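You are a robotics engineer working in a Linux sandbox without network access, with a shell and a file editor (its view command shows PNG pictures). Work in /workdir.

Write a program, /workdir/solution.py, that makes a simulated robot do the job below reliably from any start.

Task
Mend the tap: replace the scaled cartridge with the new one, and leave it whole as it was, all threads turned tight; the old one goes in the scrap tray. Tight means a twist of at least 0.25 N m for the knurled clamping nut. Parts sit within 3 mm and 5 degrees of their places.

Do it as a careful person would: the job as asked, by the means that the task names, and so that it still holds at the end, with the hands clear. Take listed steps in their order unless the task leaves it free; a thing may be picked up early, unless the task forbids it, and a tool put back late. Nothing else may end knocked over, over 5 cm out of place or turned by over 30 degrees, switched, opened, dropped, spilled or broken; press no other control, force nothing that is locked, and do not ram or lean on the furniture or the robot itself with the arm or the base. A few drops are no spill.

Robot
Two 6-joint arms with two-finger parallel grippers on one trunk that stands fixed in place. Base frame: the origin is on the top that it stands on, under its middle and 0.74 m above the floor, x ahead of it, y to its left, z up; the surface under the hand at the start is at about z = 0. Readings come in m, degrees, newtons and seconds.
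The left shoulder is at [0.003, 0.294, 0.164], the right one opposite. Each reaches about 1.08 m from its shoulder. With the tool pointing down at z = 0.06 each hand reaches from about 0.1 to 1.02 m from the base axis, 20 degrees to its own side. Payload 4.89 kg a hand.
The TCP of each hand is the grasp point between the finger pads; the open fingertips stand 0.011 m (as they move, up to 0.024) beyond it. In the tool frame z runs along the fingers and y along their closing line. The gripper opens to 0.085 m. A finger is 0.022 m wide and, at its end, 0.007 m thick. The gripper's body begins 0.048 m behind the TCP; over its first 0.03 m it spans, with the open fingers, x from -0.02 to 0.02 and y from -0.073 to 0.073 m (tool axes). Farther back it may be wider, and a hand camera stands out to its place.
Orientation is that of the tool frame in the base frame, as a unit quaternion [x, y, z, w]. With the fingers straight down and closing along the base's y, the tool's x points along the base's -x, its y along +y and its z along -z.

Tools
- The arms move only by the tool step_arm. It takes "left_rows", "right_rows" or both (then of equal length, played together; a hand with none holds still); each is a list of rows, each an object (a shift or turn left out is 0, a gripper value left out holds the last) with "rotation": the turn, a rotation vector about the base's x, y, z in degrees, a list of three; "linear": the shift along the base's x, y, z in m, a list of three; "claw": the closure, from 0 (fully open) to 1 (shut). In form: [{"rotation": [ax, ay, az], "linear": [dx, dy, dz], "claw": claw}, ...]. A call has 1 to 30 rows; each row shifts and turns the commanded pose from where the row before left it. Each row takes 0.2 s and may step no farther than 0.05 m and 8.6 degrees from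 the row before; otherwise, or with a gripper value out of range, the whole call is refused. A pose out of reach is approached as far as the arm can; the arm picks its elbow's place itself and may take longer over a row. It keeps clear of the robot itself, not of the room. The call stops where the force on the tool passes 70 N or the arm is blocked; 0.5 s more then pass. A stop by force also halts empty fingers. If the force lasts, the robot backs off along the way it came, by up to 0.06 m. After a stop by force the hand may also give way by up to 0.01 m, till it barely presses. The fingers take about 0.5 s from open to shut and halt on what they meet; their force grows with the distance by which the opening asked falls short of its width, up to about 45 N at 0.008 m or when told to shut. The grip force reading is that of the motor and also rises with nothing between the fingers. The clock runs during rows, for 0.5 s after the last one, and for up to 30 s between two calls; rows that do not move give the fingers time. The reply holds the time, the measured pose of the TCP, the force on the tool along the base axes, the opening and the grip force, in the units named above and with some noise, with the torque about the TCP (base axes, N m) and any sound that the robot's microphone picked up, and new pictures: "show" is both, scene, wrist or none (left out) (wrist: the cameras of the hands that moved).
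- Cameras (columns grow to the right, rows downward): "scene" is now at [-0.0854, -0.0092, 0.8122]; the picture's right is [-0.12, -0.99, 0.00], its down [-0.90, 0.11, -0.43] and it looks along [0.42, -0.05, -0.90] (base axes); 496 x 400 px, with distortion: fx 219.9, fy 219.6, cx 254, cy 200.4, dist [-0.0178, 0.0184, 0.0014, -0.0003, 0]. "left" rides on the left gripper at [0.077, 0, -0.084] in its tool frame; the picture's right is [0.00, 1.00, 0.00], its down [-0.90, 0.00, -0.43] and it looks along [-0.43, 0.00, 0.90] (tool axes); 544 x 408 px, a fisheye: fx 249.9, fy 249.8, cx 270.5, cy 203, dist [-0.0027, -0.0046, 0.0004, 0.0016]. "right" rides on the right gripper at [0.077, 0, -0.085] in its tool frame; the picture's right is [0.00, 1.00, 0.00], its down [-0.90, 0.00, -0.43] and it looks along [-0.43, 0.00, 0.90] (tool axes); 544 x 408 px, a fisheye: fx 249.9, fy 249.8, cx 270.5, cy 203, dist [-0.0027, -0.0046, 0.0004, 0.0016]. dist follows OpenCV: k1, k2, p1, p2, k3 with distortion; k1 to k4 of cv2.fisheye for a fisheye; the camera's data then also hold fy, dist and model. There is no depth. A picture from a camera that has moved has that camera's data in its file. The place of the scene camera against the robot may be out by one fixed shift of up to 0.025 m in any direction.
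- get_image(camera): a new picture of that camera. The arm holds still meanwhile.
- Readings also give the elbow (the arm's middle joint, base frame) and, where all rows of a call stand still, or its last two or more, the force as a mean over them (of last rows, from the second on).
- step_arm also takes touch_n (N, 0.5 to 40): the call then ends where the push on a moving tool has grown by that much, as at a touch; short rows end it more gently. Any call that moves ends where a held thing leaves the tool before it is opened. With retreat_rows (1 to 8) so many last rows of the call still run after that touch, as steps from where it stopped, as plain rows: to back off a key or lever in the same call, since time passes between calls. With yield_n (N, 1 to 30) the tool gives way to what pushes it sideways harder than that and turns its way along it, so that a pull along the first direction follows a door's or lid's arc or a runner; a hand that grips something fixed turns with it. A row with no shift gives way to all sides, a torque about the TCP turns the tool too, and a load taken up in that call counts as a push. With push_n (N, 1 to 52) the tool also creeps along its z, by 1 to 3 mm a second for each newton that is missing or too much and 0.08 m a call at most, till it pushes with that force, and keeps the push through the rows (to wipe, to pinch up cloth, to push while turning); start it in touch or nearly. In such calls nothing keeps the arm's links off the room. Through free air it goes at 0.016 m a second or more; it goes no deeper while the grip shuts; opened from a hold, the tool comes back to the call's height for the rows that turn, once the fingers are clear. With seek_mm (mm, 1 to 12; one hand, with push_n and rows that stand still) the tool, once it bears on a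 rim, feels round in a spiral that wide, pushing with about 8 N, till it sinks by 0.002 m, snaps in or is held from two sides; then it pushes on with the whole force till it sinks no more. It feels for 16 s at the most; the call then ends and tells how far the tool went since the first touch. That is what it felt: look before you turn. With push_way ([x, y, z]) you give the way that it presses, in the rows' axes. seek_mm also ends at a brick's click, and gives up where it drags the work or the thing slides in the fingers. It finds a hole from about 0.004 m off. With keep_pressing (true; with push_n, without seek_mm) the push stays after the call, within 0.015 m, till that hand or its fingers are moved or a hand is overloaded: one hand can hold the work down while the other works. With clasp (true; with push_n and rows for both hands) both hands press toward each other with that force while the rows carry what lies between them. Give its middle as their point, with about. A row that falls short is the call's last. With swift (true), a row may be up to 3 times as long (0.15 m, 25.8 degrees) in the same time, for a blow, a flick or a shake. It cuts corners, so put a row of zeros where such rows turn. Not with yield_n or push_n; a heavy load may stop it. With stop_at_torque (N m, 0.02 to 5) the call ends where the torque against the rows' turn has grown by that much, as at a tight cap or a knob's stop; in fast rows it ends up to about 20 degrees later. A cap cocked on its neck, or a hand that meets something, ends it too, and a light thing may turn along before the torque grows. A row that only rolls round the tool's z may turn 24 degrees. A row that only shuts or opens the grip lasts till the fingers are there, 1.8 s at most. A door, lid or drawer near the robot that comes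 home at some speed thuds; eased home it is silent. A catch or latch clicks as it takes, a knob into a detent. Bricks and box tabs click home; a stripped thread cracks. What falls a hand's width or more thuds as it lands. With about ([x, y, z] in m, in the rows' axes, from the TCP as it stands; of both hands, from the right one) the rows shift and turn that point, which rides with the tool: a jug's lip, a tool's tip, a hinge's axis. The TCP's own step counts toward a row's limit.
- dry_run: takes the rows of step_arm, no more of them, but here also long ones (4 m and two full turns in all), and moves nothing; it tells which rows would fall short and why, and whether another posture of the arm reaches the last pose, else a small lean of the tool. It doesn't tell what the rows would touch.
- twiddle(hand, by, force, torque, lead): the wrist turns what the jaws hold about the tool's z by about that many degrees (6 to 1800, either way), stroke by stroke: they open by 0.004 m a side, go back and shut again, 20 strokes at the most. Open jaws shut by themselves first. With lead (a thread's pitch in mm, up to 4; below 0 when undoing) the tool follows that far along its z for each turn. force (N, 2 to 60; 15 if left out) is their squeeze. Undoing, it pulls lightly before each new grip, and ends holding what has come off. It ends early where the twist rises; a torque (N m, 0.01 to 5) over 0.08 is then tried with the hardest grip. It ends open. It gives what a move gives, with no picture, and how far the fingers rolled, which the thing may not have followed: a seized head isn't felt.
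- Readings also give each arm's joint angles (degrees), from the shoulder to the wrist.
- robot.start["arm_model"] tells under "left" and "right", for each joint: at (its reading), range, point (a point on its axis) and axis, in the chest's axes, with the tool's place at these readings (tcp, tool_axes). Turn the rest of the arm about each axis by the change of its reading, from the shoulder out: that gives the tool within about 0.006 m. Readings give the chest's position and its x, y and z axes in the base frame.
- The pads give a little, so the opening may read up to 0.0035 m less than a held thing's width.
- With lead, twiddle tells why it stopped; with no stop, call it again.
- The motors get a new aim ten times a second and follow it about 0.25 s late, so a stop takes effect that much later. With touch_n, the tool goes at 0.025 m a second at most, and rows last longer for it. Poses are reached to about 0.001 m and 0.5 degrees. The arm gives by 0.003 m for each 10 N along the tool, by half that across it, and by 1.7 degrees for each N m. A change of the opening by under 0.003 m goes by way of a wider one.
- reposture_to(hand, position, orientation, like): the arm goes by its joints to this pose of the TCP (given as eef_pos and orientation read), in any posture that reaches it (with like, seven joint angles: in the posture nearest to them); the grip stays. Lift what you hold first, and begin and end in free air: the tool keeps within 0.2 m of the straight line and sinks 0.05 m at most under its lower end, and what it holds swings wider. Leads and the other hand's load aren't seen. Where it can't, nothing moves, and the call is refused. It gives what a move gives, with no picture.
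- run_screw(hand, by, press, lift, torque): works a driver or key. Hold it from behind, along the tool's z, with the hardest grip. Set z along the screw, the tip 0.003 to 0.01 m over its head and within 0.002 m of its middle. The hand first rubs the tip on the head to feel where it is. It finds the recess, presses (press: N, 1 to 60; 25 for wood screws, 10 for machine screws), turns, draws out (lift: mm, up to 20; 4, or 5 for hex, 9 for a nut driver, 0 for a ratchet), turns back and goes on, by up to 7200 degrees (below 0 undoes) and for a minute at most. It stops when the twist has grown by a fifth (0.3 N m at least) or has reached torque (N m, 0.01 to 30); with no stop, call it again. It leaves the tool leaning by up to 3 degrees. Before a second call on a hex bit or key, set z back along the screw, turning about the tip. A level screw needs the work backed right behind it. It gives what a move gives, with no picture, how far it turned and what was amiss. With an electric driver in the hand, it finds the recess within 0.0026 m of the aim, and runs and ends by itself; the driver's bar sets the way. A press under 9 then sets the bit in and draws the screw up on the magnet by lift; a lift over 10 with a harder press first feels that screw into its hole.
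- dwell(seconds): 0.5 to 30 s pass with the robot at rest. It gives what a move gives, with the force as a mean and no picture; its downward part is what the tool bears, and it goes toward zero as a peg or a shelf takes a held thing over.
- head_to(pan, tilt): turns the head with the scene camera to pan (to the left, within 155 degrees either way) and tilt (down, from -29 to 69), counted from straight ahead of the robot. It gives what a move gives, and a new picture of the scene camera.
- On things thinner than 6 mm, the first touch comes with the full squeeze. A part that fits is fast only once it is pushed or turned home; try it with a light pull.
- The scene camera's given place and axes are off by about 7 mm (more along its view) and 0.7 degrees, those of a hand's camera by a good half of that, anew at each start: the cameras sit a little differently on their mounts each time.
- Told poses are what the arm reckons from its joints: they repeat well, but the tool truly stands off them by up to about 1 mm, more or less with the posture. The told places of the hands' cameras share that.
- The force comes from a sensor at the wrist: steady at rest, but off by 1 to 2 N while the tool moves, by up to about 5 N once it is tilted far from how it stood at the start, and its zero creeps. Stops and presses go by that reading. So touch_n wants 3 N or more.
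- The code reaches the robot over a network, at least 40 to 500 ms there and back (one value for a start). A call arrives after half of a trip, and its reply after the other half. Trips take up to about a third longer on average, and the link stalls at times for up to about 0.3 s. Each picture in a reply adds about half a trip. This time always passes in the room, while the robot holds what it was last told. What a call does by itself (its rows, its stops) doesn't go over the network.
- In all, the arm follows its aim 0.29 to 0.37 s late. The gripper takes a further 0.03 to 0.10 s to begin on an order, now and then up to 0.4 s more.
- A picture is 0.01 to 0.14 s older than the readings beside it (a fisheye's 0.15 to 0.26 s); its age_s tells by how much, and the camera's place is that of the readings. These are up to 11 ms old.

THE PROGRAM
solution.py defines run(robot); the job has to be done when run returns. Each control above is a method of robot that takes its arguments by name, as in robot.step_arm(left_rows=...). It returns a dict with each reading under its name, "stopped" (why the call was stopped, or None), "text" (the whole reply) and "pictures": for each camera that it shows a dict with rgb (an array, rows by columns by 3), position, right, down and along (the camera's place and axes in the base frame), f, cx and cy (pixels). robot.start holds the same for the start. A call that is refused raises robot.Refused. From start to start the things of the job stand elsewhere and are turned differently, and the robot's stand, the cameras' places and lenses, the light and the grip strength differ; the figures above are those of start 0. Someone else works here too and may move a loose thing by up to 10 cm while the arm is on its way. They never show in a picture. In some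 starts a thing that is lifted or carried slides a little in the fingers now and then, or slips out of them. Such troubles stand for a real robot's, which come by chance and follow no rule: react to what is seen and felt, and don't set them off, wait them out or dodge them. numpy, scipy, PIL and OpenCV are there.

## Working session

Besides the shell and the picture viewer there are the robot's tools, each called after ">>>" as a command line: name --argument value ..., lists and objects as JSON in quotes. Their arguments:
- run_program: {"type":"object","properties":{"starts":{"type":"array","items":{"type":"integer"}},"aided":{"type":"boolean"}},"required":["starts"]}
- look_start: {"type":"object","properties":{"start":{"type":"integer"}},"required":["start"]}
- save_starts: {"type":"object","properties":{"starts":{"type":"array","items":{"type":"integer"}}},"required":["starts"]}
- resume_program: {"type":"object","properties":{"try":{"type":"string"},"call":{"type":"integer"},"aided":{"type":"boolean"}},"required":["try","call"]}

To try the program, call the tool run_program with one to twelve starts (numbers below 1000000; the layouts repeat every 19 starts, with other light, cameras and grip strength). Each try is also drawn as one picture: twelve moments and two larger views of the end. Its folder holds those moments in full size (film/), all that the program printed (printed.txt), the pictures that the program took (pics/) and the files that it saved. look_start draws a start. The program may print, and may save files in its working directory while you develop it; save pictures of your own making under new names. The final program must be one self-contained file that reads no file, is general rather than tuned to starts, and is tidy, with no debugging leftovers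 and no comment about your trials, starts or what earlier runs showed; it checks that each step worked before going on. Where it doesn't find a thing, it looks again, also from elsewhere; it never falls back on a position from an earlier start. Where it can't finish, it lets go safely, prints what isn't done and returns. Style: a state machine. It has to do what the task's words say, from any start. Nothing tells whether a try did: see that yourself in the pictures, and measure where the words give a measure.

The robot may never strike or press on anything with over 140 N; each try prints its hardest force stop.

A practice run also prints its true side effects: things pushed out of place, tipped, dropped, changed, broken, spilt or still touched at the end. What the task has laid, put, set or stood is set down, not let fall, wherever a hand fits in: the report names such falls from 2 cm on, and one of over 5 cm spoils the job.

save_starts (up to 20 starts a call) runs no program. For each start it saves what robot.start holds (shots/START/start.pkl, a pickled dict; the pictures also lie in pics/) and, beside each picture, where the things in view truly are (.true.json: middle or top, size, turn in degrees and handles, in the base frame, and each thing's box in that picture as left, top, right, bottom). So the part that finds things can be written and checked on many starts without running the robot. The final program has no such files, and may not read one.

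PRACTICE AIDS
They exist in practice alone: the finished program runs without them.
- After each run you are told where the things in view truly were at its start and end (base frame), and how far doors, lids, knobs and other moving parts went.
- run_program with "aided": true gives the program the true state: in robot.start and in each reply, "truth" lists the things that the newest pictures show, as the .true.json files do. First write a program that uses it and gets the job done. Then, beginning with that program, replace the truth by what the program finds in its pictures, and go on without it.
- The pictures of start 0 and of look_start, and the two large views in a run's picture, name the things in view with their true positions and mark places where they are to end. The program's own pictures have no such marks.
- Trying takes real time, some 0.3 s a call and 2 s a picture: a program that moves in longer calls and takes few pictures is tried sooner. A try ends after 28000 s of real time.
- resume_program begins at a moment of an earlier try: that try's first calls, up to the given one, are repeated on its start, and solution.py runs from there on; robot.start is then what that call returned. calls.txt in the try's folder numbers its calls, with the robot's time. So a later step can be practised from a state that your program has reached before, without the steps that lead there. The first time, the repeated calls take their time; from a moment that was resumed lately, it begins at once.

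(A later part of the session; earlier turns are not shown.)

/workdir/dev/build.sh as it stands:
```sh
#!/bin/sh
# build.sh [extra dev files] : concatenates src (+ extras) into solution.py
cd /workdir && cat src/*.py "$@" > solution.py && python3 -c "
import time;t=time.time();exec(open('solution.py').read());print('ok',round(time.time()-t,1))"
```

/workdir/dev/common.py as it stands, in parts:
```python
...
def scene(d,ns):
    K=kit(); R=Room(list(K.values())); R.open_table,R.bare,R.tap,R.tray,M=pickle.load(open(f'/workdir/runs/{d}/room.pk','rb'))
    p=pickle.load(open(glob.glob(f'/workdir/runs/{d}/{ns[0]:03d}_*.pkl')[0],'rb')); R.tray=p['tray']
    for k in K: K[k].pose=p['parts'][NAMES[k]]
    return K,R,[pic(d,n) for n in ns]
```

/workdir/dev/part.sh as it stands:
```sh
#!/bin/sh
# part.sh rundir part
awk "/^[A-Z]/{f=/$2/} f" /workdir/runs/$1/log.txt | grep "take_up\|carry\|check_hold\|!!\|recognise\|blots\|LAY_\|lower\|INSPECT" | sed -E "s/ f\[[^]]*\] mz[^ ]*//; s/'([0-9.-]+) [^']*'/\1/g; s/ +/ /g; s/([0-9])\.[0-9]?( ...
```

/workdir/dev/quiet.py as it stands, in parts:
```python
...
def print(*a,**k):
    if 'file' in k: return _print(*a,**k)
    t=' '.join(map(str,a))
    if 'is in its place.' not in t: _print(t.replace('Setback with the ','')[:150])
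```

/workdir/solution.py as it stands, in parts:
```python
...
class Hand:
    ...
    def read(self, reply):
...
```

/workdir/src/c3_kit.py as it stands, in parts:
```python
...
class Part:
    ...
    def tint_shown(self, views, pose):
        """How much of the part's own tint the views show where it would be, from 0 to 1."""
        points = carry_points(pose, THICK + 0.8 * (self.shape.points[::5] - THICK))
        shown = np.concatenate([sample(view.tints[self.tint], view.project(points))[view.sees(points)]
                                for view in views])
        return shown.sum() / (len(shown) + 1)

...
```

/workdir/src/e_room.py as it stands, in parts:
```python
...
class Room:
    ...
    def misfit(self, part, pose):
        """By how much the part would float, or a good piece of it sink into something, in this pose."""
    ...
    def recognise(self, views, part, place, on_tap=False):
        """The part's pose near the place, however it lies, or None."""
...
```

View /workdir/v2.png

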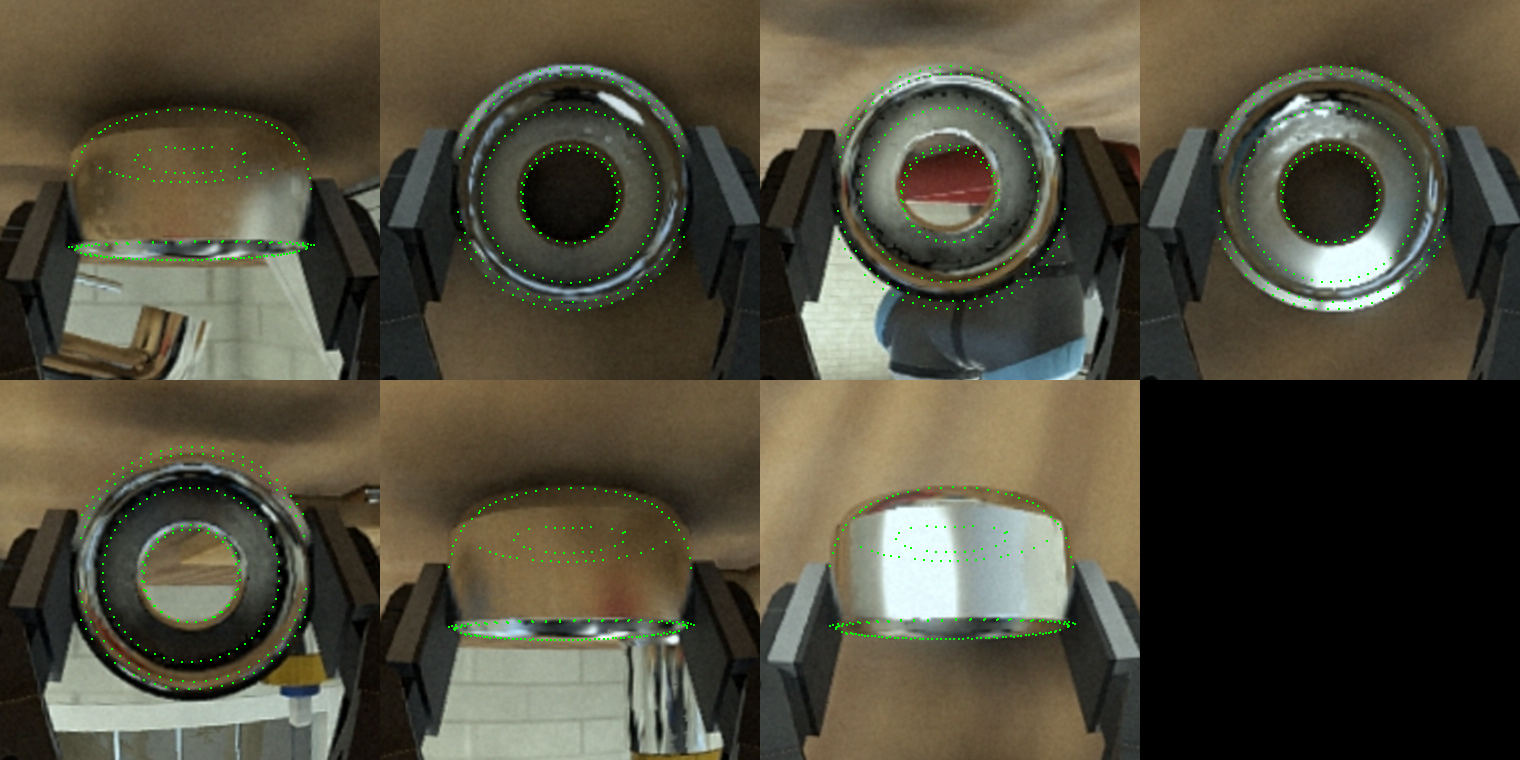

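>>> run_program --starts '[2024,2025,2026,2027,2028,2029,2030,2031,2032,2033,2034,2035]'

```text
start 2024: the program ran to its end; ended at 540 s after 434 calls; force stops 0; side effects: none; picture: runs/028_start2024/film.png
truly, at the start (base frame, m): new cartridge middle [0.398, 0.037, 0.035], turned -80.0 degrees; chrome tap cover middle [0.285, -0.1, 0.094], turned -90.0 degrees; spare tap lever middle [0.322, -0.1, 0.13], turned -90.0 degrees; scrap tray top [0.304, 0.174, 0.004], turned -80.0 degrees; tap leaflet middle [0.644, 0.09, 0.133], turned -100.0 degrees; scrap tray middle [0.304, 0.174, 0.014], turned -80.0 degrees
truly, at the end (base frame, m): new cartridge middle [0.285, -0.1, 0.093], turned 90.0 degrees; chrome tap cover middle [0.285, -0.1, 0.094], turned -1.0 degrees; spare tap lever middle [0.322, -0.1, 0.13], turned -90.0 degrees; scaled cartridge middle [0.306, 0.17, 0.039], turned -30.0 degrees; scrap tray top [0.304, 0.174, 0.004], turned -80.0 degrees; scrap tray middle [0.304, 0.174, 0.014], turned -80.0 degrees
The tap is mended.

start 2025: the program ran to its end; ended at 577 s after 447 calls; force stops 0; side effects: none; picture: runs/028_start2025/film.png
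truly, at the start (base frame, m): new cartridge middle [0.132, -0.138, 0.035], turned 141.0 degrees; chrome tap cover middle [0.235, -0.05, 0.094], turned -90.0 degrees; spare tap lever middle [0.272, -0.05, 0.13], turned -90.0 degrees; scrap tray top [0.336, 0.143, 0.004], turned -128.0 degrees; tap leaflet middle [0.563, 0.07, 0.133], turned -82.0 degrees; scrap tray middle [0.336, 0.143, 0.014], turned -128.0 degrees
truly, at the end (base frame, m): new cartridge middle [0.235, -0.05, 0.093], turned -90.0 degrees; chrome tap cover middle [0.235, -0.05, 0.094], turned 7.0 degrees; spare tap lever middle [0.272, -0.05, 0.13], turned -90.0 degrees; scaled cartridge middle [0.336, 0.139, 0.039], turned -45.0 degrees; scrap tray top [0.336, 0.143, 0.004], turned -128.0 degrees; scrap tray middle [0.336, 0.143, 0.014], turned -128.0 degrees; tap leaflet middle [0.563, 0.07, 0.133], turned -82.0 degrees
The tap is mended.

start 2026: the program ran to its end; ended at 980 s after 617 calls; force stops 0; side effects: none; picture: runs/028_start2026/film.png
truly, at the start (base frame, m): new cartridge middle [0.11, 0.095, 0.035], turned 78.0 degrees; chrome tap cover middle [0.285, -0.05, 0.094], turned -90.0 degrees; spare tap lever middle [0.322, -0.05, 0.13], turned -90.0 degrees; scrap tray top [0.289, 0.192, 0.004], turned -116.0 degrees; tap leaflet middle [0.654, 0.12, 0.133], turned -99.0 degrees
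truly, at the end (base frame, m): new cartridge middle [0.285, -0.05, 0.093], turned 90.0 degrees; chrome tap cover middle [0.285, -0.05, 0.094], turned -5.0 degrees; spare tap lever middle [0.322, -0.05, 0.13], turned -90.0 degrees; scaled cartridge middle [0.291, 0.185, 0.039], turned -30.0 degrees; scrap tray top [0.289, 0.192, 0.004], turned -116.0 degrees; scrap tray middle [0.289, 0.192, 0.014], turned -116.0 degrees
new cartridge (fit): it has left the fingers
new cartridge (find): it was not found
lever (fit): it has shifted in the fingers
The tap is mended.

start 2027: the program ran to its end; ended at 612 s after 471 calls; force stops 0; side effects: none; picture: runs/028_start2027/film.png
truly, at the start (base frame, m): new cartridge middle [0.381, 0.078, 0.035], turned 141.0 degrees; chrome tap cover middle [0.285, -0.1, 0.094], turned -90.0 degrees; spare tap lever middle [0.322, -0.1, 0.13], turned -90.0 degrees; scrap tray top [0.185, 0.088, 0.004], turned -116.0 degrees; tap leaflet middle [0.658, 0.017, 0.133], turned -86.0 degrees
truly, at the end (base frame, m): new cartridge middle [0.285, -0.1, 0.093], turned -90.0 degrees; chrome tap cover middle [0.285, -0.1, 0.094], turned -180.0 degrees; spare tap lever middle [0.322, -0.1, 0.13], turned -90.0 degrees; scaled cartridge middle [0.185, 0.085, 0.039], turned -30.0 degrees; scrap tray top [0.185, 0.088, 0.004], turned -116.0 degrees; scrap tray middle [0.185, 0.088, 0.014], turned -116.0 degrees
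cover (fit): it has shifted in the fingers
The tap is mended.

start 2028: the program ran to its end; ended at 525 s after 434 calls; force stops 0; side effects: none; picture: runs/028_start2028/film.png
truly, at the start (base frame, m): new cartridge middle [0.141, 0.145, 0.035], turned 167.0 degrees; chrome tap cover middle [0.285, 0.0, 0.094], turned -90.0 degrees; spare tap lever middle [0.322, 0.0, 0.13], turned -90.0 degrees; scrap tray top [0.316, 0.183, 0.004], turned -93.0 degrees; tap leaflet middle [0.588, 0.289, 0.133], turned -81.0 degrees
truly, at the end (base frame, m): new cartridge middle [0.285, 0.0, 0.093], turned -90.0 degrees; chrome tap cover middle [0.285, 0.0, 0.094], turned 15.0 degrees; spare tap lever middle [0.322, 0.0, 0.13], turned -90.0 degrees; scaled cartridge middle [0.315, 0.18, 0.039], turned -45.0 degrees; scrap tray top [0.316, 0.183, 0.004], turned -93.0 degrees; scrap tray middle [0.316, 0.183, 0.014], turned -93.0 degrees; tap leaflet middle [0.588, 0.289, 0.133], turned -81.0 degrees
The tap is mended.

start 2029: the program ran to its end; ended at 692 s after 442 calls; force stops 0; side effects: none; picture: runs/028_start2029/film.png
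truly, at the start (base frame, m): new cartridge middle [0.166, -0.019, 0.035], turned -126.0 degrees; chrome tap cover middle [0.285, -0.1, 0.094], turned -90.0 degrees; spare tap lever middle [0.322, -0.1, 0.13], turned -90.0 degrees; scrap tray top [0.381, 0.086, 0.004], turned 140.0 degrees; tap leaflet middle [0.638, 0.144, 0.133], turned -102.0 degrees; scrap tray middle [0.381, 0.086, 0.014], turned 140.0 degrees
truly, at the end (base frame, m): new cartridge middle [0.285, -0.1, 0.093], turned -90.0 degrees; chrome tap cover middle [0.285, -0.1, 0.094], turned -13.0 degrees; spare tap lever middle [0.322, -0.1, 0.13], turned -90.0 degrees; scaled cartridge middle [0.381, 0.08, 0.039], turned -45.0 degrees; scrap tray top [0.381, 0.086, 0.004], turned 140.0 degrees; scrap tray middle [0.381, 0.086, 0.014], turned 140.0 degrees; tap leaflet middle [0.638, 0.144, 0.133], turned -102.0 degrees
The tap is mended.

start 2030: the program ran to its end; ended at 605 s after 464 calls; force stops 0; side effects: none; picture: runs/028_start2030/film.png
truly, at the start (base frame, m): new cartridge middle [0.161, 0.095, 0.035], turned 140.0 degrees; chrome tap cover middle [0.235, -0.05, 0.094], turned -90.0 degrees; spare tap lever middle [0.272, -0.05, 0.13], turned -90.0 degrees; scrap tray top [0.214, 0.278, 0.004], turned -55.0 degrees; tap leaflet middle [0.603, 0.153, 0.133], turned -79.0 degrees
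truly, at the end (base frame, m): new cartridge middle [0.235, -0.05, 0.093], turned -90.0 degrees; chrome tap cover middle [0.235, -0.05, 0.094], turned 15.0 degrees; spare tap lever middle [0.272, -0.05, 0.13], turned -90.0 degrees; scaled cartridge middle [0.215, 0.269, 0.039], turned -45.0 degrees; scrap tray top [0.214, 0.278, 0.004], turned -55.0 degrees; scrap tray middle [0.214, 0.278, 0.014], turned -55.0 degrees
The tap is mended.

start 2031: the program ran to its end; ended at 720 s after 432 calls; force stops 0; side effects: none; picture: runs/028_start2031/film.png
truly, at the start (base frame, m): new cartridge middle [0.104, 0.088, 0.035], turned -52.0 degrees; chrome tap cover middle [0.235, 0.0, 0.094], turned -90.0 degrees; spare tap lever middle [0.272, 0.0, 0.13], turned -90.0 degrees; scrap tray top [0.264, 0.318, 0.004], turned -95.0 degrees; tap leaflet middle [0.534, 0.135, 0.133], turned -79.0 degrees; scrap tray middle [0.264, 0.318, 0.014], turned -95.0 degrees
truly, at the end (base frame, m): new cartridge middle [0.235, 0.0, 0.093], turned -90.0 degrees; chrome tap cover middle [0.235, 0.0, 0.094], turned -10.0 degrees; spare tap lever middle [0.272, 0.0, 0.13], turned -90.0 degrees; scaled cartridge middle [0.265, 0.315, 0.039], turned -30.0 degrees; scrap tray top [0.264, 0.318, 0.004], turned -95.0 degrees; scrap tray middle [0.264, 0.318, 0.014], turned -95.0 degrees
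The tap is mended.

start 2032: the program ran to its end; ended at 585 s after 465 calls; force stops 0; side effects: none; picture: runs/028_start2032/film.png
truly, at the start (base frame, m): new cartridge middle [0.149, -0.091, 0.035], turned -54.0 degrees; chrome tap cover middle [0.285, -0.05, 0.094], turned -90.0 degrees; spare tap lever middle [0.322, -0.05, 0.13], turned -90.0 degrees; scrap tray top [0.239, 0.2, 0.004], turned 7.0 degrees; tap leaflet middle [0.602, 0.224, 0.133], turned -106.0 degrees
truly, at the end (base frame, m): new cartridge middle [0.285, -0.05, 0.093], turned 90.0 degrees; chrome tap cover middle [0.285, -0.05, 0.094], turned 5.0 degrees; spare tap lever middle [0.322, -0.05, 0.13], turned -90.0 degrees; scaled cartridge middle [0.239, 0.194, 0.039], turned -30.0 degrees; scrap tray top [0.239, 0.2, 0.004], turned 7.0 degrees; scrap tray middle [0.239, 0.2, 0.014], turned 7.0 degrees
clamping nut (pick): it is no longer where it was seen
The tap is mended.

start 2033: the program ran to its end; ended at 596 s after 438 calls; force stops 0; side effects: none; picture: runs/028_start2033/film.png
truly, at the start (base frame, m): new cartridge middle [0.151, -0.012, 0.035], turned -72.0 degrees; chrome tap cover middle [0.285, -0.1, 0.094], turned -90.0 degrees; spare tap lever middle [0.322, -0.1, 0.13], turned -90.0 degrees; scrap tray top [0.389, 0.093, 0.004], turned -80.0 degrees; tap leaflet middle [0.6, 0.203, 0.133], turned -88.0 degrees; scrap tray middle [0.389, 0.093, 0.014], turned -80.0 degrees
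truly, at the end (base frame, m): new cartridge middle [0.285, -0.1, 0.093], turned 90.0 degrees; chrome tap cover middle [0.285, -0.1, 0.094], turned -16.0 degrees; spare tap lever middle [0.322, -0.1, 0.13], turned -90.0 degrees; scaled cartridge middle [0.385, 0.09, 0.039], turned -45.0 degrees; scrap tray top [0.389, 0.093, 0.004], turned -80.0 degrees; scrap tray middle [0.389, 0.093, 0.014], turned -80.0 degrees; tap leaflet middle [0.6, 0.203, 0.133], turned -88.0 degrees
The tap is mended.

start 2034: the program ran to its end; ended at 646 s after 440 calls; force stops 0; side effects: none; picture: runs/028_start2034/film.png
truly, at the start (base frame, m): new cartridge middle [0.38, -0.181, 0.035], turned -72.0 degrees; chrome tap cover middle [0.285, -0.1, 0.094], turned -90.0 degrees; spare tap lever middle [0.322, -0.1, 0.13], turned -90.0 degrees; scrap tray top [0.31, 0.197, 0.004], turned -97.0 degrees; tap leaflet middle [0.597, 0.043, 0.133], turned -106.0 degrees; scrap tray middle [0.31, 0.197, 0.014], turned -97.0 degrees
truly, at the end (base frame, m): new cartridge middle [0.285, -0.1, 0.093], turned 90.0 degrees; chrome tap cover middle [0.285, -0.1, 0.094], turned -8.0 degrees; spare tap lever middle [0.322, -0.1, 0.13], turned -90.0 degrees; scaled cartridge middle [0.309, 0.191, 0.039], turned -30.0 degrees; scrap tray top [0.311, 0.197, 0.004], turned -97.0 degrees; scrap tray middle [0.311, 0.197, 0.014], turned -97.0 degrees
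The tap is mended.

start 2035: the program ran to its end; ended at 568 s after 483 calls; force stops 0; side effects: none; picture: runs/028_start2035/film.png
truly, at the start (base frame, m): new cartridge middle [0.228, 0.158, 0.035], turned 179.0 degrees; chrome tap cover middle [0.285, -0.05, 0.094], turned -90.0 degrees; spare tap lever middle [0.322, -0.05, 0.13], turned -90.0 degrees; scrap tray top [0.375, 0.155, 0.004], turned -111.0 degrees; tap leaflet middle [0.588, 0.197, 0.133], turned -87.0 degrees; scrap tray middle [0.375, 0.155, 0.014], turned -111.0 degrees
truly, at the end (base frame, m): new cartridge middle [0.285, -0.05, 0.093], turned -90.0 degrees; chrome tap cover middle [0.285, -0.05, 0.094], turned 14.0 degrees; spare tap lever middle [0.322, -0.05, 0.13], turned -90.0 degrees; scaled cartridge middle [0.375, 0.15, 0.039], turned -46.0 degrees; scrap tray top [0.375, 0.155, 0.004], turned -111.0 degrees; scrap tray middle [0.375, 0.155, 0.014], turned -111.0 degrees; tap leaflet middle [0.588, 0.197, 0.133], turned -87.0 degrees
scaled cartridge (lift): it has left the fingers
The tap is mended.
```

```bash
cd /workdir; dev/part.sh 028_start2026 'new cart' 170 | sed -n '5,40p'; dev/part.sh 028_start2035 'scaled' 170 | head -12; echo; echo "final torques:"; for f in runs/02[578]_*/log.txt; do awk '/^TIGHTEN/{f=1} f&&/let_go/{match($0,/mz[0-9.-]+/); printf "%s ",substr($0,RSTART+2,RLENGTH-2); f=0}' $f; done; echo; echo "inspect (score z lean) worst:"; for p in new clamping cover lever; do cat runs/02[578]_*/log.txt | awk -v p=$p '/^[A-Z]/{f=($1=="INSPECT"&&$2==p)} f&&/seen/' | sed -E "s/.*\['//; s/[]['yl]/ /g" | awk -v p=$p 'BEGIN{a=9;b=999}{if($1<a)a=$1; if($4<b)b=$4; if($4>c)c=$4; if($6>d)d=$6}END{print p,a,b,c,d,NR}'; done
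```

```text
 take_up [ 0 0 75] pt[ 0 0 63] w10+16 rel0
 !! Setback('it has left the fingers') t379 p[162 51 163] r-70 s0 w0 stopped in row 8 
 blots []
 blots [(305, 150)]
 recognise pics[51, 52, 53] None [0.20, 0.24] true None
 recognise pics[54, 55, 56] None [0.16, 0.12] true None
 !! Setback('it was not found') t443 p[346 177 115] r162 s0 w85 
 blots [(110, 95)]
 blots [(110, 95), (540, 550), (490, 550), (440, 550), (625, 550)]
 recognise pics[71, 72, 73] [110 94 0 ] y167 l0 [0.50, 0.52] true None
 take_up [ 0 0 75] pt[ 0 0 63] w10+16 rel0
 check_hold True pic76 [ 0 0 79] [0.47, 0.47] None
 lower None proud -0 at [-0 0 57] y-0 l0.2
INSPECT new cartridge t578 p[284 -50 185] r-41 s0 w26 cpu28
 take_up [-0 0 75] pt[ 0 0 63] w10+16 rel0
 !! Setback('it has left the fingers') t222 p[285 -50 194] r-130 s0 w0 stopped in row 6 
 blots []
 blots [(170, 550)]
 recognise pics[41, 42, 43] [284 -49 57] y94 l0 [0.25, 0.25] true None
 take_up [ 0 0 75] pt[ 0 0 63] w10+16 rel0
 carry [375 150 4] y-45 l0 t270 p[374 150 118] r-94 s1 w9 
 check_hold True pic47 [ 0 0 75] [0.43, 0.43] None
 blots [(520, -9), (490, 390), (160, 450), (345, -19), (485, -149)]
 recognise pics[48, 49, 50] [374 149 4 ] y44 l0 [0.43, 0.44] true None
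 blots [(290, 40), (520, -9), (485, 390), (165, 445), (350, -24)]
 recognise pics[87, 88, 89] [374 149 4 ] y44 l0 [0.44, 0.44] true None

final torques:
0.54 0.54 0.61 0.74 0.52 0.64 0.6 0.59 0.77 0.55 0.56 0.58 0.51 0.85 0.6 0.63 0.69 0.56 0.76 0.8 0.76 0.51 0.53 0.54 0.55 0.6 0.51 0.52 0.54 0.57 0.57 0.74 0.6 0.65 0.59 0.54 
inspect (score z lean) worst:
new 0.39 57.2 58.2 1.1 36
clamping 0.45 81.3 82.4 1.1 36
cover 0.36 79.1 80.5 1.0 36
lever 0.43 109.8 110.9 1.0 35
```

```bash
cd /workdir; cat dev/t25.py; grep -h "" /dev/null; for f in runs/02[4-8]_*/log.txt; do awk -v f=$f '/^[A-Z]/{p=$2} /recognise/&&p=="scaled"&&/ 5[6-9]\.?[0-9]? ?\] y| 6[0-9]\.?[0-9]? ?\] y/{print f,substr($0,15,75)}' $f; done; grep -h recognise runs/02[5-8]_*/log.txt | wc -l
```

```text
# on-tap recognition of the cartridges: seated (104-107) and absent (102,109)
import common,re
from common import *
_f=fits; RES=[]
def fits(*a,**k):
    r=_f(*a,**k); RES.append(r); return r
common.fits=fits
C=[(104,'scaled',(51,59,67),1),(105,'scaled',(55,63,71),1),(106,'scaled',(54,62,70),1),(107,'scaled',(49,57,65),1),(107,'new',(84,92,100),0),(102,'new',(69,80,88),0),(102,'scaled',(69,80,88),0),(109,'scaled',(45,74,88),0),(109,'new',(45,74),0)]
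C+=[(s,'new',nums(f'023_start{s}','inspect_new')[:1],1) for s in (100,101,103,108,110,114)]
for s,n,ps,want in C[int(sys.argv[1])::2]:
    d=f'023_start{s}'
    for p in ps:
        K=kit(); R=Room(list(K.values())); R.open_table,R.bare,R.tap,R.tray,_=pickle.load(open(f'/workdir/runs/{d}/room.pk','rb'))
        vs=[pic(d,p+i) for i in range(3)]; RES.clear(); P=R.recognise(vs,K[n],R.tap[:2,3],True)
        sc,Q=RES[0][0]
        print(s,n,p,'want',want,None if P is None else f'{(P[:3,3]-R.tap[:3,3])*1000} y{split_turn(P)[0]:.0f} l{lean(P):.0f}',f'| level {sc:.2f} z{Q[2,3]*1000:.0f} mis {R.misfit(K[n],Q)*1000:.1f} tint {K[n].tint_shown(vs,Q):.2f}',flush=True)
runs/024_start0/log.txt pics[41, 42, 43] [ 284.5 -100.3   57.3] y91.4 l0.0 ['0.27 [ 283.8 -104.1  1
runs/024_start104/log.txt pics[45, 46, 47] [ 285.6 -101.1   64. ] y-13.0 l0.0 ['0.26 [ 285.  -104.9  
runs/024_start113/log.txt pics[86, 87, 88] [285.1 -50.5  57.5] y90.8 l0.4 ['0.24 [284.3 -53.9 101. ] 
runs/024_start116/log.txt pics[41, 42, 43] [285.2 -50.5  57.5] y89.1 l0.4 ['0.26 [284.7 -53.9 100.4] 
runs/026_start11/log.txt pics[41, 42, 43] [235.1 -50.1  57.5] y-178.8 l0.0 ['0.27 [234.6 -53.3 101. 
runs/026_start15/log.txt pics[101, 102, 103] [380.7  80.4   4. ] y150.1 l0.0 ['0.40 [ 285.7 -102.2  
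runs/028_start2035/log.txt pics[41, 42, 43] [284.6 -49.6  57.3] y94.3 l0.0 ['0.25 [284.  -52.4  99.3] 
515
```

```bash
cd /workdir/dev && cat > t36.py <<'EOF'
import common
from common import *
_f=fits; RES=[]
def fits(*a,**k):
    r=_f(*a,**k); RES.append(r); return r
common.fits=fits
for d,n in (('024_start0',41),('024_start104',45),('024_start113',86),('024_start116',41),('026_start11',41),('028_start2035',41)):
    K,R,vs=scene(d,[n,n+1,n+2]); part=K['scaled']; RES.clear(); P=R.recognise(vs,part,R.tap[:2,3],True)
    print(d,None if P is None else round(P[2,3]*1000),' | '.join(f'{sc:.2f} z{Q[2,3]*1000:.0f} mis {R.misfit(part,Q)*1000:.1f} tint {part.tint_shown(vs,Q):.2f}' for sc,Q in (RES[0][0],RES[-1][0])))
EOF
python3 t36.py
```

```text
024_start0 57 0.39 z57 mis 1.3 tint 0.97 | 0.28 z100 mis 3.8 tint 0.98
024_start104 64 0.35 z64 mis -0.2 tint 1.00 | 0.25 z107 mis 1.7 tint 1.00
024_start113 57 0.37 z57 mis 1.1 tint 0.98 | 0.37 z57 mis 1.1 tint 0.99
024_start116 58 0.40 z58 mis 0.9 tint 1.00 | 0.40 z58 mis 0.9 tint 0.99
026_start11 57 0.38 z57 mis 1.0 tint 0.99 | 0.38 z58 mis 1.0 tint 0.99
028_start2035 57 0.34 z57 mis 1.5 tint 0.99 | 0.25 z101 mis 3.7 tint 0.99
```

```bash
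cd /workdir && dev/build.sh && python3 - <<'EOF'
import ast,re,collections
s=open('solution.py').read(); t=ast.parse(s)
words=collections.Counter(re.findall(r'[A-Za-z_]\w*',s))
names=set()
for n in ast.walk(t):
    if isinstance(n,(ast.FunctionDef,ast.ClassDef)): names.add(n.name)
    if isinstance(n,ast.Name) and isinstance(n.ctx,ast.Store): names.add(n.id)
    if isinstance(n,ast.Attribute) and isinstance(n.ctx,ast.Store): names.add(n.attr)
    if isinstance(n,ast.alias): names.add((n.asname or n.name).split('.')[0])
print('used once:',[n for n in names if words[n]<2])
for f in ast.walk(t):
    if isinstance(f,ast.FunctionDef):
        st={n.id for n in ast.walk(f) if isinstance(n,ast.Name) and isinstance(n.ctx,ast.Store)}|{a.arg for a in f.args.args}
        ld={n.id for n in ast.walk(f) if isinstance(n,ast.Name) and isinstance(n.ctx,ast.Load)}
        if st-ld-{'_','self'}: print(f.name,st-ld-{'_','self'})
print(len(s.splitlines()),max(map(len,s.splitlines())))
EOF
grep -n "#" solution.py | grep -v -- "-----"; grep -n "truth\|open(\|pickle\|print(" solution.py
```

```text
ok 1.4
used once: []
1796 120
359:# The space that things take up, as boxes with rounded corners: x from, to; y from, to; z from, to; radius.
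1457:        # It may lie where another part is thought to be, so the others are looked at again first.
1645:            # The lugs bear on the collar, so they lie across the notches.
1666:        # The pads draw back as they open; a light push keeps them from pulling the part off again.
1347:                print(f"Setback with the {self.part.name} ({state.__name__}): {trouble}")
1757:        print(f"The {part.name} {part.where.value}.")
1790:                print(f"While clearing the hand: {trouble}")
1792:        print("Not done: " + "; ".join(left) + "." if left else "The tap is mended.")
```

>>> run_program --starts '[2036,2037,2038,2039,2040,2041,2042,2043,2044,2045,2046,2047]'

```text
start 2036: the program ran to its end; ended at 634 s after 434 calls; force stops 0; side effects: none; picture: runs/029_start2036/film.png
truly, at the start (base frame, m): new cartridge middle [0.137, -0.031, 0.035], turned 113.0 degrees; chrome tap cover middle [0.285, -0.1, 0.094], turned -90.0 degrees; spare tap lever middle [0.322, -0.1, 0.13], turned -90.0 degrees; scrap tray top [0.36, 0.187, 0.004], turned -124.0 degrees; tap leaflet middle [0.634, 0.043, 0.133], turned -93.0 degrees; scrap tray middle [0.36, 0.187, 0.014], turned -124.0 degrees
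truly, at the end (base frame, m): new cartridge middle [0.285, -0.1, 0.093], turned 90.0 degrees; chrome tap cover middle [0.285, -0.1, 0.094], turned -8.0 degrees; spare tap lever middle [0.322, -0.1, 0.13], turned -90.0 degrees; scaled cartridge middle [0.36, 0.18, 0.039], turned -30.0 degrees; scrap tray top [0.36, 0.187, 0.004], turned -124.0 degrees; scrap tray middle [0.36, 0.187, 0.014], turned -124.0 degrees; tap leaflet middle [0.634, 0.043, 0.133], turned -93.0 degrees
The new cartridge is in its place.
The clamping nut is in its place.
The cover is in its place.
The lever is in its place.
The tap is mended.

start 2037: the program ran to its end; ended at 573 s after 437 calls; force stops 0; side effects: none; picture: runs/029_start2037/film.png
truly, at the start (base frame, m): new cartridge middle [0.381, 0.04, 0.035], turned 148.0 degrees; chrome tap cover middle [0.285, -0.1, 0.094], turned -90.0 degrees; spare tap lever middle [0.322, -0.1, 0.13], turned -90.0 degrees; scrap tray top [0.214, 0.181, 0.004], turned -106.0 degrees; tap leaflet middle [0.619, 0.149, 0.133], turned -82.0 degrees
truly, at the end (base frame, m): new cartridge middle [0.285, -0.1, 0.093], turned -90.0 degrees; chrome tap cover middle [0.285, -0.1, 0.094], turned -9.0 degrees; spare tap lever middle [0.322, -0.1, 0.13], turned -90.0 degrees; scaled cartridge middle [0.215, 0.175, 0.039], turned -30.0 degrees; scrap tray top [0.214, 0.181, 0.004], turned -106.0 degrees; scrap tray middle [0.214, 0.181, 0.014], turned -106.0 degrees
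The new cartridge is in its place.
The clamping nut is in its place.
The cover is in its place.
The lever is in its place.
The tap is mended.

start 2038: the program ran to its end; ended at 681 s after 521 calls; force stops 0; side effects: none; picture: runs/029_start2038/film.png
truly, at the start (base frame, m): new cartridge middle [0.343, 0.006, 0.035], turned -42.0 degrees; chrome tap cover middle [0.235, -0.1, 0.094], turned -90.0 degrees; spare tap lever middle [0.272, -0.1, 0.13], turned -90.0 degrees; scrap tray top [0.226, 0.182, 0.004], turned -66.0 degrees; tap leaflet middle [0.548, 0.152, 0.133], turned -89.0 degrees
truly, at the end (base frame, m): new cartridge middle [0.235, -0.1, 0.093], turned -90.0 degrees; chrome tap cover middle [0.235, -0.1, 0.094], turned 11.0 degrees; spare tap lever middle [0.272, -0.1, 0.13], turned -90.0 degrees; scaled cartridge middle [0.23, 0.177, 0.039], turned -60.0 degrees; scrap tray top [0.226, 0.182, 0.004], turned -66.0 degrees; scrap tray middle [0.226, 0.182, 0.014], turned -66.0 degrees
Setback with the scaled cartridge (lift): it has left the fingers
The new cartridge is in its place.
The clamping nut is in its place.
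The cover is in its place.
The lever is in its place.
The tap is mended.

start 2039: the program ran to its end; ended at 581 s after 435 calls; force stops 0; side effects: none; picture: runs/029_start2039/film.png
truly, at the start (base frame, m): new cartridge middle [0.138, 0.028, 0.035], turned -73.0 degrees; chrome tap cover middle [0.285, -0.1, 0.094], turned -90.0 degrees; spare tap lever middle [0.322, -0.1, 0.13], turned -90.0 degrees; scrap tray top [0.232, 0.233, 0.004], turned -94.0 degrees; tap leaflet middle [0.583, 0.032, 0.133], turned -87.0 degrees
truly, at the end (base frame, m): new cartridge middle [0.285, -0.101, 0.093], turned -90.0 degrees; chrome tap cover middle [0.285, -0.1, 0.094], turned 21.0 degrees; spare tap lever middle [0.322, -0.1, 0.13], turned -90.0 degrees; scaled cartridge middle [0.234, 0.23, 0.039], turned -31.0 degrees; scrap tray top [0.232, 0.233, 0.004], turned -94.0 degrees; scrap tray middle [0.232, 0.233, 0.014], turned -94.0 degrees
The new cartridge is in its place.
The clamping nut is in its place.
The cover is in its place.
The lever is in its place.
The tap is mended.

start 2040: the program ran to its end; ended at 582 s after 487 calls; force stops 0; side effects: none; picture: runs/029_start2040/film.png
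truly, at the start (base frame, m): new cartridge middle [0.25, 0.028, 0.035], turned 131.0 degrees; chrome tap cover middle [0.285, -0.1, 0.094], turned -90.0 degrees; spare tap lever middle [0.322, -0.1, 0.13], turned -90.0 degrees; scrap tray top [0.381, 0.221, 0.004], turned -86.0 degrees; tap leaflet middle [0.626, 0.247, 0.133], turned -108.0 degrees; scrap tray middle [0.381, 0.221, 0.014], turned -86.0 degrees
truly, at the end (base frame, m): new cartridge middle [0.285, -0.1, 0.093], turned -91.0 degrees; chrome tap cover middle [0.285, -0.1, 0.094], turned 103.0 degrees; spare tap lever middle [0.322, -0.1, 0.13], turned -90.0 degrees; scaled cartridge middle [0.38, 0.216, 0.039], turned -30.0 degrees; scrap tray top [0.381, 0.221, 0.004], turned -86.0 degrees; scrap tray middle [0.381, 0.221, 0.014], turned -86.0 degrees; tap leaflet middle [0.626, 0.247, 0.133], turned -108.0 degrees
The new cartridge is in its place.
Setback with the clamping nut (pick): it is no longer where it was seen
The clamping nut is in its place.
The cover is in its place.
The lever is in its place.
The tap is mended.

start 2041: the program ran to its end; ended at 863 s after 535 calls; force stops 0; side effects: none; picture: runs/029_start2041/film.png
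truly, at the start (base frame, m): new cartridge middle [0.172, -0.057, 0.035], turned -116.0 degrees; chrome tap cover middle [0.285, -0.1, 0.094], turned -90.0 degrees; spare tap lever middle [0.322, -0.1, 0.13], turned -90.0 degrees; scrap tray top [0.233, 0.115, 0.004], turned -27.0 degrees; tap leaflet middle [0.591, 0.166, 0.133], turned -83.0 degrees
truly, at the end (base frame, m): new cartridge middle [0.285, -0.1, 0.093], turned -90.0 degrees; chrome tap cover middle [0.285, -0.1, 0.094], turned 102.0 degrees; spare tap lever middle [0.322, -0.1, 0.13], turned -90.0 degrees; scaled cartridge middle [0.235, 0.11, 0.039], turned -30.0 degrees; scrap tray top [0.233, 0.116, 0.004], turned -27.0 degrees; scrap tray middle [0.233, 0.116, 0.014], turned -27.0 degrees
Setback with the new cartridge (fit): it has left the fingers
The new cartridge is in its place.
The clamping nut is in its place.
The cover is in its place.
The lever is in its place.
The tap is mended.

start 2042: the program ran to its end; ended at 594 s after 475 calls; force stops 0; side effects: none; picture: runs/029_start2042/film.png
truly, at the start (base frame, m): new cartridge middle [0.209, 0.061, 0.035], turned 177.0 degrees; chrome tap cover middle [0.285, -0.1, 0.094], turned -90.0 degrees; spare tap lever middle [0.322, -0.1, 0.13], turned -90.0 degrees; scrap tray top [0.369, 0.223, 0.004], turned -96.0 degrees; tap leaflet middle [0.591, 0.129, 0.133], turned -90.0 degrees; scrap tray middle [0.369, 0.223, 0.014], turned -96.0 degrees
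truly, at the end (base frame, m): new cartridge middle [0.285, -0.1, 0.093], turned 91.0 degrees; chrome tap cover middle [0.285, -0.1, 0.094], turned -4.0 degrees; spare tap lever middle [0.322, -0.1, 0.13], turned -90.0 degrees; scaled cartridge middle [0.365, 0.215, 0.039], turned -31.0 degrees; scrap tray top [0.369, 0.223, 0.004], turned -96.0 degrees; scrap tray middle [0.369, 0.223, 0.014], turned -96.0 degrees; tap leaflet middle [0.591, 0.129, 0.133], turned -90.0 degrees
Setback with the new cartridge (fit): it has shifted in the fingers
The new cartridge is in its place.
The clamping nut is in its place.
The cover is in its place.
The lever is in its place.
The tap is mended.

start 2043: the program ran to its end; ended at 605 s after 460 calls; force stops 0; side effects: none; picture: runs/029_start2043/film.png
truly, at the start (base frame, m): new cartridge middle [0.398, 0.037, 0.035], turned -80.0 degrees; chrome tap cover middle [0.285, -0.1, 0.094], turned -90.0 degrees; spare tap lever middle [0.322, -0.1, 0.13], turned -90.0 degrees; scrap tray top [0.304, 0.174, 0.004], turned -80.0 degrees; tap leaflet middle [0.644, 0.09, 0.133], turned -100.0 degrees; scrap tray middle [0.304, 0.174, 0.014], turned -80.0 degrees
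truly, at the end (base frame, m): new cartridge middle [0.285, -0.1, 0.093], turned 90.0 degrees; chrome tap cover middle [0.285, -0.1, 0.094], turned -6.0 degrees; spare tap lever middle [0.322, -0.1, 0.13], turned -90.0 degrees; scaled cartridge middle [0.304, 0.17, 0.039], turned -30.0 degrees; scrap tray top [0.304, 0.174, 0.004], turned -80.0 degrees; scrap tray middle [0.304, 0.174, 0.014], turned -80.0 degrees
The new cartridge is in its place.
Setback with the clamping nut (pick): the fingers met something on their way in
The clamping nut is in its place.
The cover is in its place.
The lever is in its place.
The tap is mended.

start 2044: the program ran to its end; ended at 555 s after 435 calls; force stops 0; side effects: none; picture: runs/029_start2044/film.png
truly, at the start (base frame, m): new cartridge middle [0.132, -0.138, 0.035], turned 141.0 degrees; chrome tap cover middle [0.235, -0.05, 0.094], turned -90.0 degrees; spare tap lever middle [0.272, -0.05, 0.13], turned -90.0 degrees; scrap tray top [0.336, 0.143, 0.004], turned -128.0 degrees; tap leaflet middle [0.563, 0.07, 0.133], turned -82.0 degrees; scrap tray middle [0.336, 0.143, 0.014], turned -128.0 degrees
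truly, at the end (base frame, m): new cartridge middle [0.235, -0.05, 0.093], turned -90.0 degrees; chrome tap cover middle [0.235, -0.05, 0.094], turned -11.0 degrees; spare tap lever middle [0.272, -0.05, 0.13], turned -90.0 degrees; scaled cartridge middle [0.334, 0.14, 0.039], turned -45.0 degrees; scrap tray top [0.336, 0.143, 0.004], turned -128.0 degrees; scrap tray middle [0.336, 0.143, 0.014], turned -128.0 degrees; tap leaflet middle [0.563, 0.07, 0.133], turned -82.0 degrees
The new cartridge is in its place.
The clamping nut is in its place.
The cover is in its place.
The lever is in its place.
The tap is mended.

start 2045: the program ran to its end; ended at 872 s after 539 calls; force stops 0; side effects: none; picture: runs/029_start2045/film.png
truly, at the start (base frame, m): new cartridge middle [0.11, 0.095, 0.035], turned 78.0 degrees; chrome tap cover middle [0.285, -0.05, 0.094], turned -90.0 degrees; spare tap lever middle [0.322, -0.05, 0.13], turned -90.0 degrees; scrap tray top [0.289, 0.192, 0.004], turned -116.0 degrees; tap leaflet middle [0.654, 0.12, 0.133], turned -99.0 degrees
truly, at the end (base frame, m): new cartridge middle [0.285, -0.05, 0.093], turned 90.0 degrees; chrome tap cover middle [0.285, -0.05, 0.094], turned 47.0 degrees; spare tap lever middle [0.322, -0.05, 0.13], turned -90.0 degrees; scaled cartridge middle [0.292, 0.185, 0.039], turned -30.0 degrees; scrap tray top [0.289, 0.192, 0.004], turned -116.0 degrees; scrap tray middle [0.289, 0.192, 0.014], turned -116.0 degrees
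Setback with the scaled cartridge (lift): it has left the fingers
The new cartridge is in its place.
The clamping nut is in its place.
Setback with the cover (fit): it has left the fingers
The cover is in its place.
The lever is in its place.
The tap is mended.

start 2046: the program ran to its end; ended at 567 s after 473 calls; force stops 0; side effects: none; picture: runs/029_start2046/film.png
truly, at the start (base frame, m): new cartridge middle [0.381, 0.078, 0.035], turned 141.0 degrees; chrome tap cover middle [0.285, -0.1, 0.094], turned -90.0 degrees; spare tap lever middle [0.322, -0.1, 0.13], turned -90.0 degrees; scrap tray top [0.185, 0.088, 0.004], turned -116.0 degrees; tap leaflet middle [0.658, 0.017, 0.133], turned -86.0 degrees
truly, at the end (base frame, m): new cartridge middle [0.285, -0.1, 0.093], turned -90.0 degrees; chrome tap cover middle [0.285, -0.1, 0.094], turned -10.0 degrees; spare tap lever middle [0.322, -0.1, 0.13], turned -90.0 degrees; scaled cartridge middle [0.186, 0.085, 0.039], turned -30.0 degrees; scrap tray top [0.185, 0.088, 0.004], turned -116.0 degrees; scrap tray middle [0.185, 0.088, 0.014], turned -116.0 degrees
The new cartridge is in its place.
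The clamping nut is in its place.
The cover is in its place.
Setback with the lever (lift): it has left the fingers
The lever is in its place.
The tap is mended.

start 2047: the program ran to its end; ended at 527 s after 438 calls; force stops 0; side effects: none; picture: runs/029_start2047/film.png
truly, at the start (base frame, m): new cartridge middle [0.141, 0.145, 0.035], turned 167.0 degrees; chrome tap cover middle [0.285, 0.0, 0.094], turned -90.0 degrees; spare tap lever middle [0.322, 0.0, 0.13], turned -90.0 degrees; scrap tray top [0.316, 0.183, 0.004], turned -93.0 degrees; tap leaflet middle [0.588, 0.289, 0.133], turned -81.0 degrees
truly, at the end (base frame, m): new cartridge middle [0.285, 0.0, 0.093], turned -90.0 degrees; chrome tap cover middle [0.285, 0.0, 0.094], turned 7.0 degrees; spare tap lever middle [0.322, 0.0, 0.13], turned -90.0 degrees; scaled cartridge middle [0.316, 0.18, 0.039], turned -45.0 degrees; scrap tray top [0.316, 0.183, 0.004], turned -93.0 degrees; scrap tray middle [0.316, 0.183, 0.014], turned -93.0 degrees; tap leaflet middle [0.588, 0.289, 0.133], turned -81.0 degrees
The new cartridge is in its place.
The clamping nut is in its place.
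The cover is in its place.
The lever is in its place.
The tap is mended.
```

```bash
cd /workdir; cp solution.py dev/final_029.py; md5sum solution.py runs/029_start2036/solution.py
```

```text
64f1d8c7ab0a867ebf74d63f7a39bba8  solution.py
64f1d8c7ab0a867ebf74d63f7a39bba8  runs/029_start2036/solution.py
```

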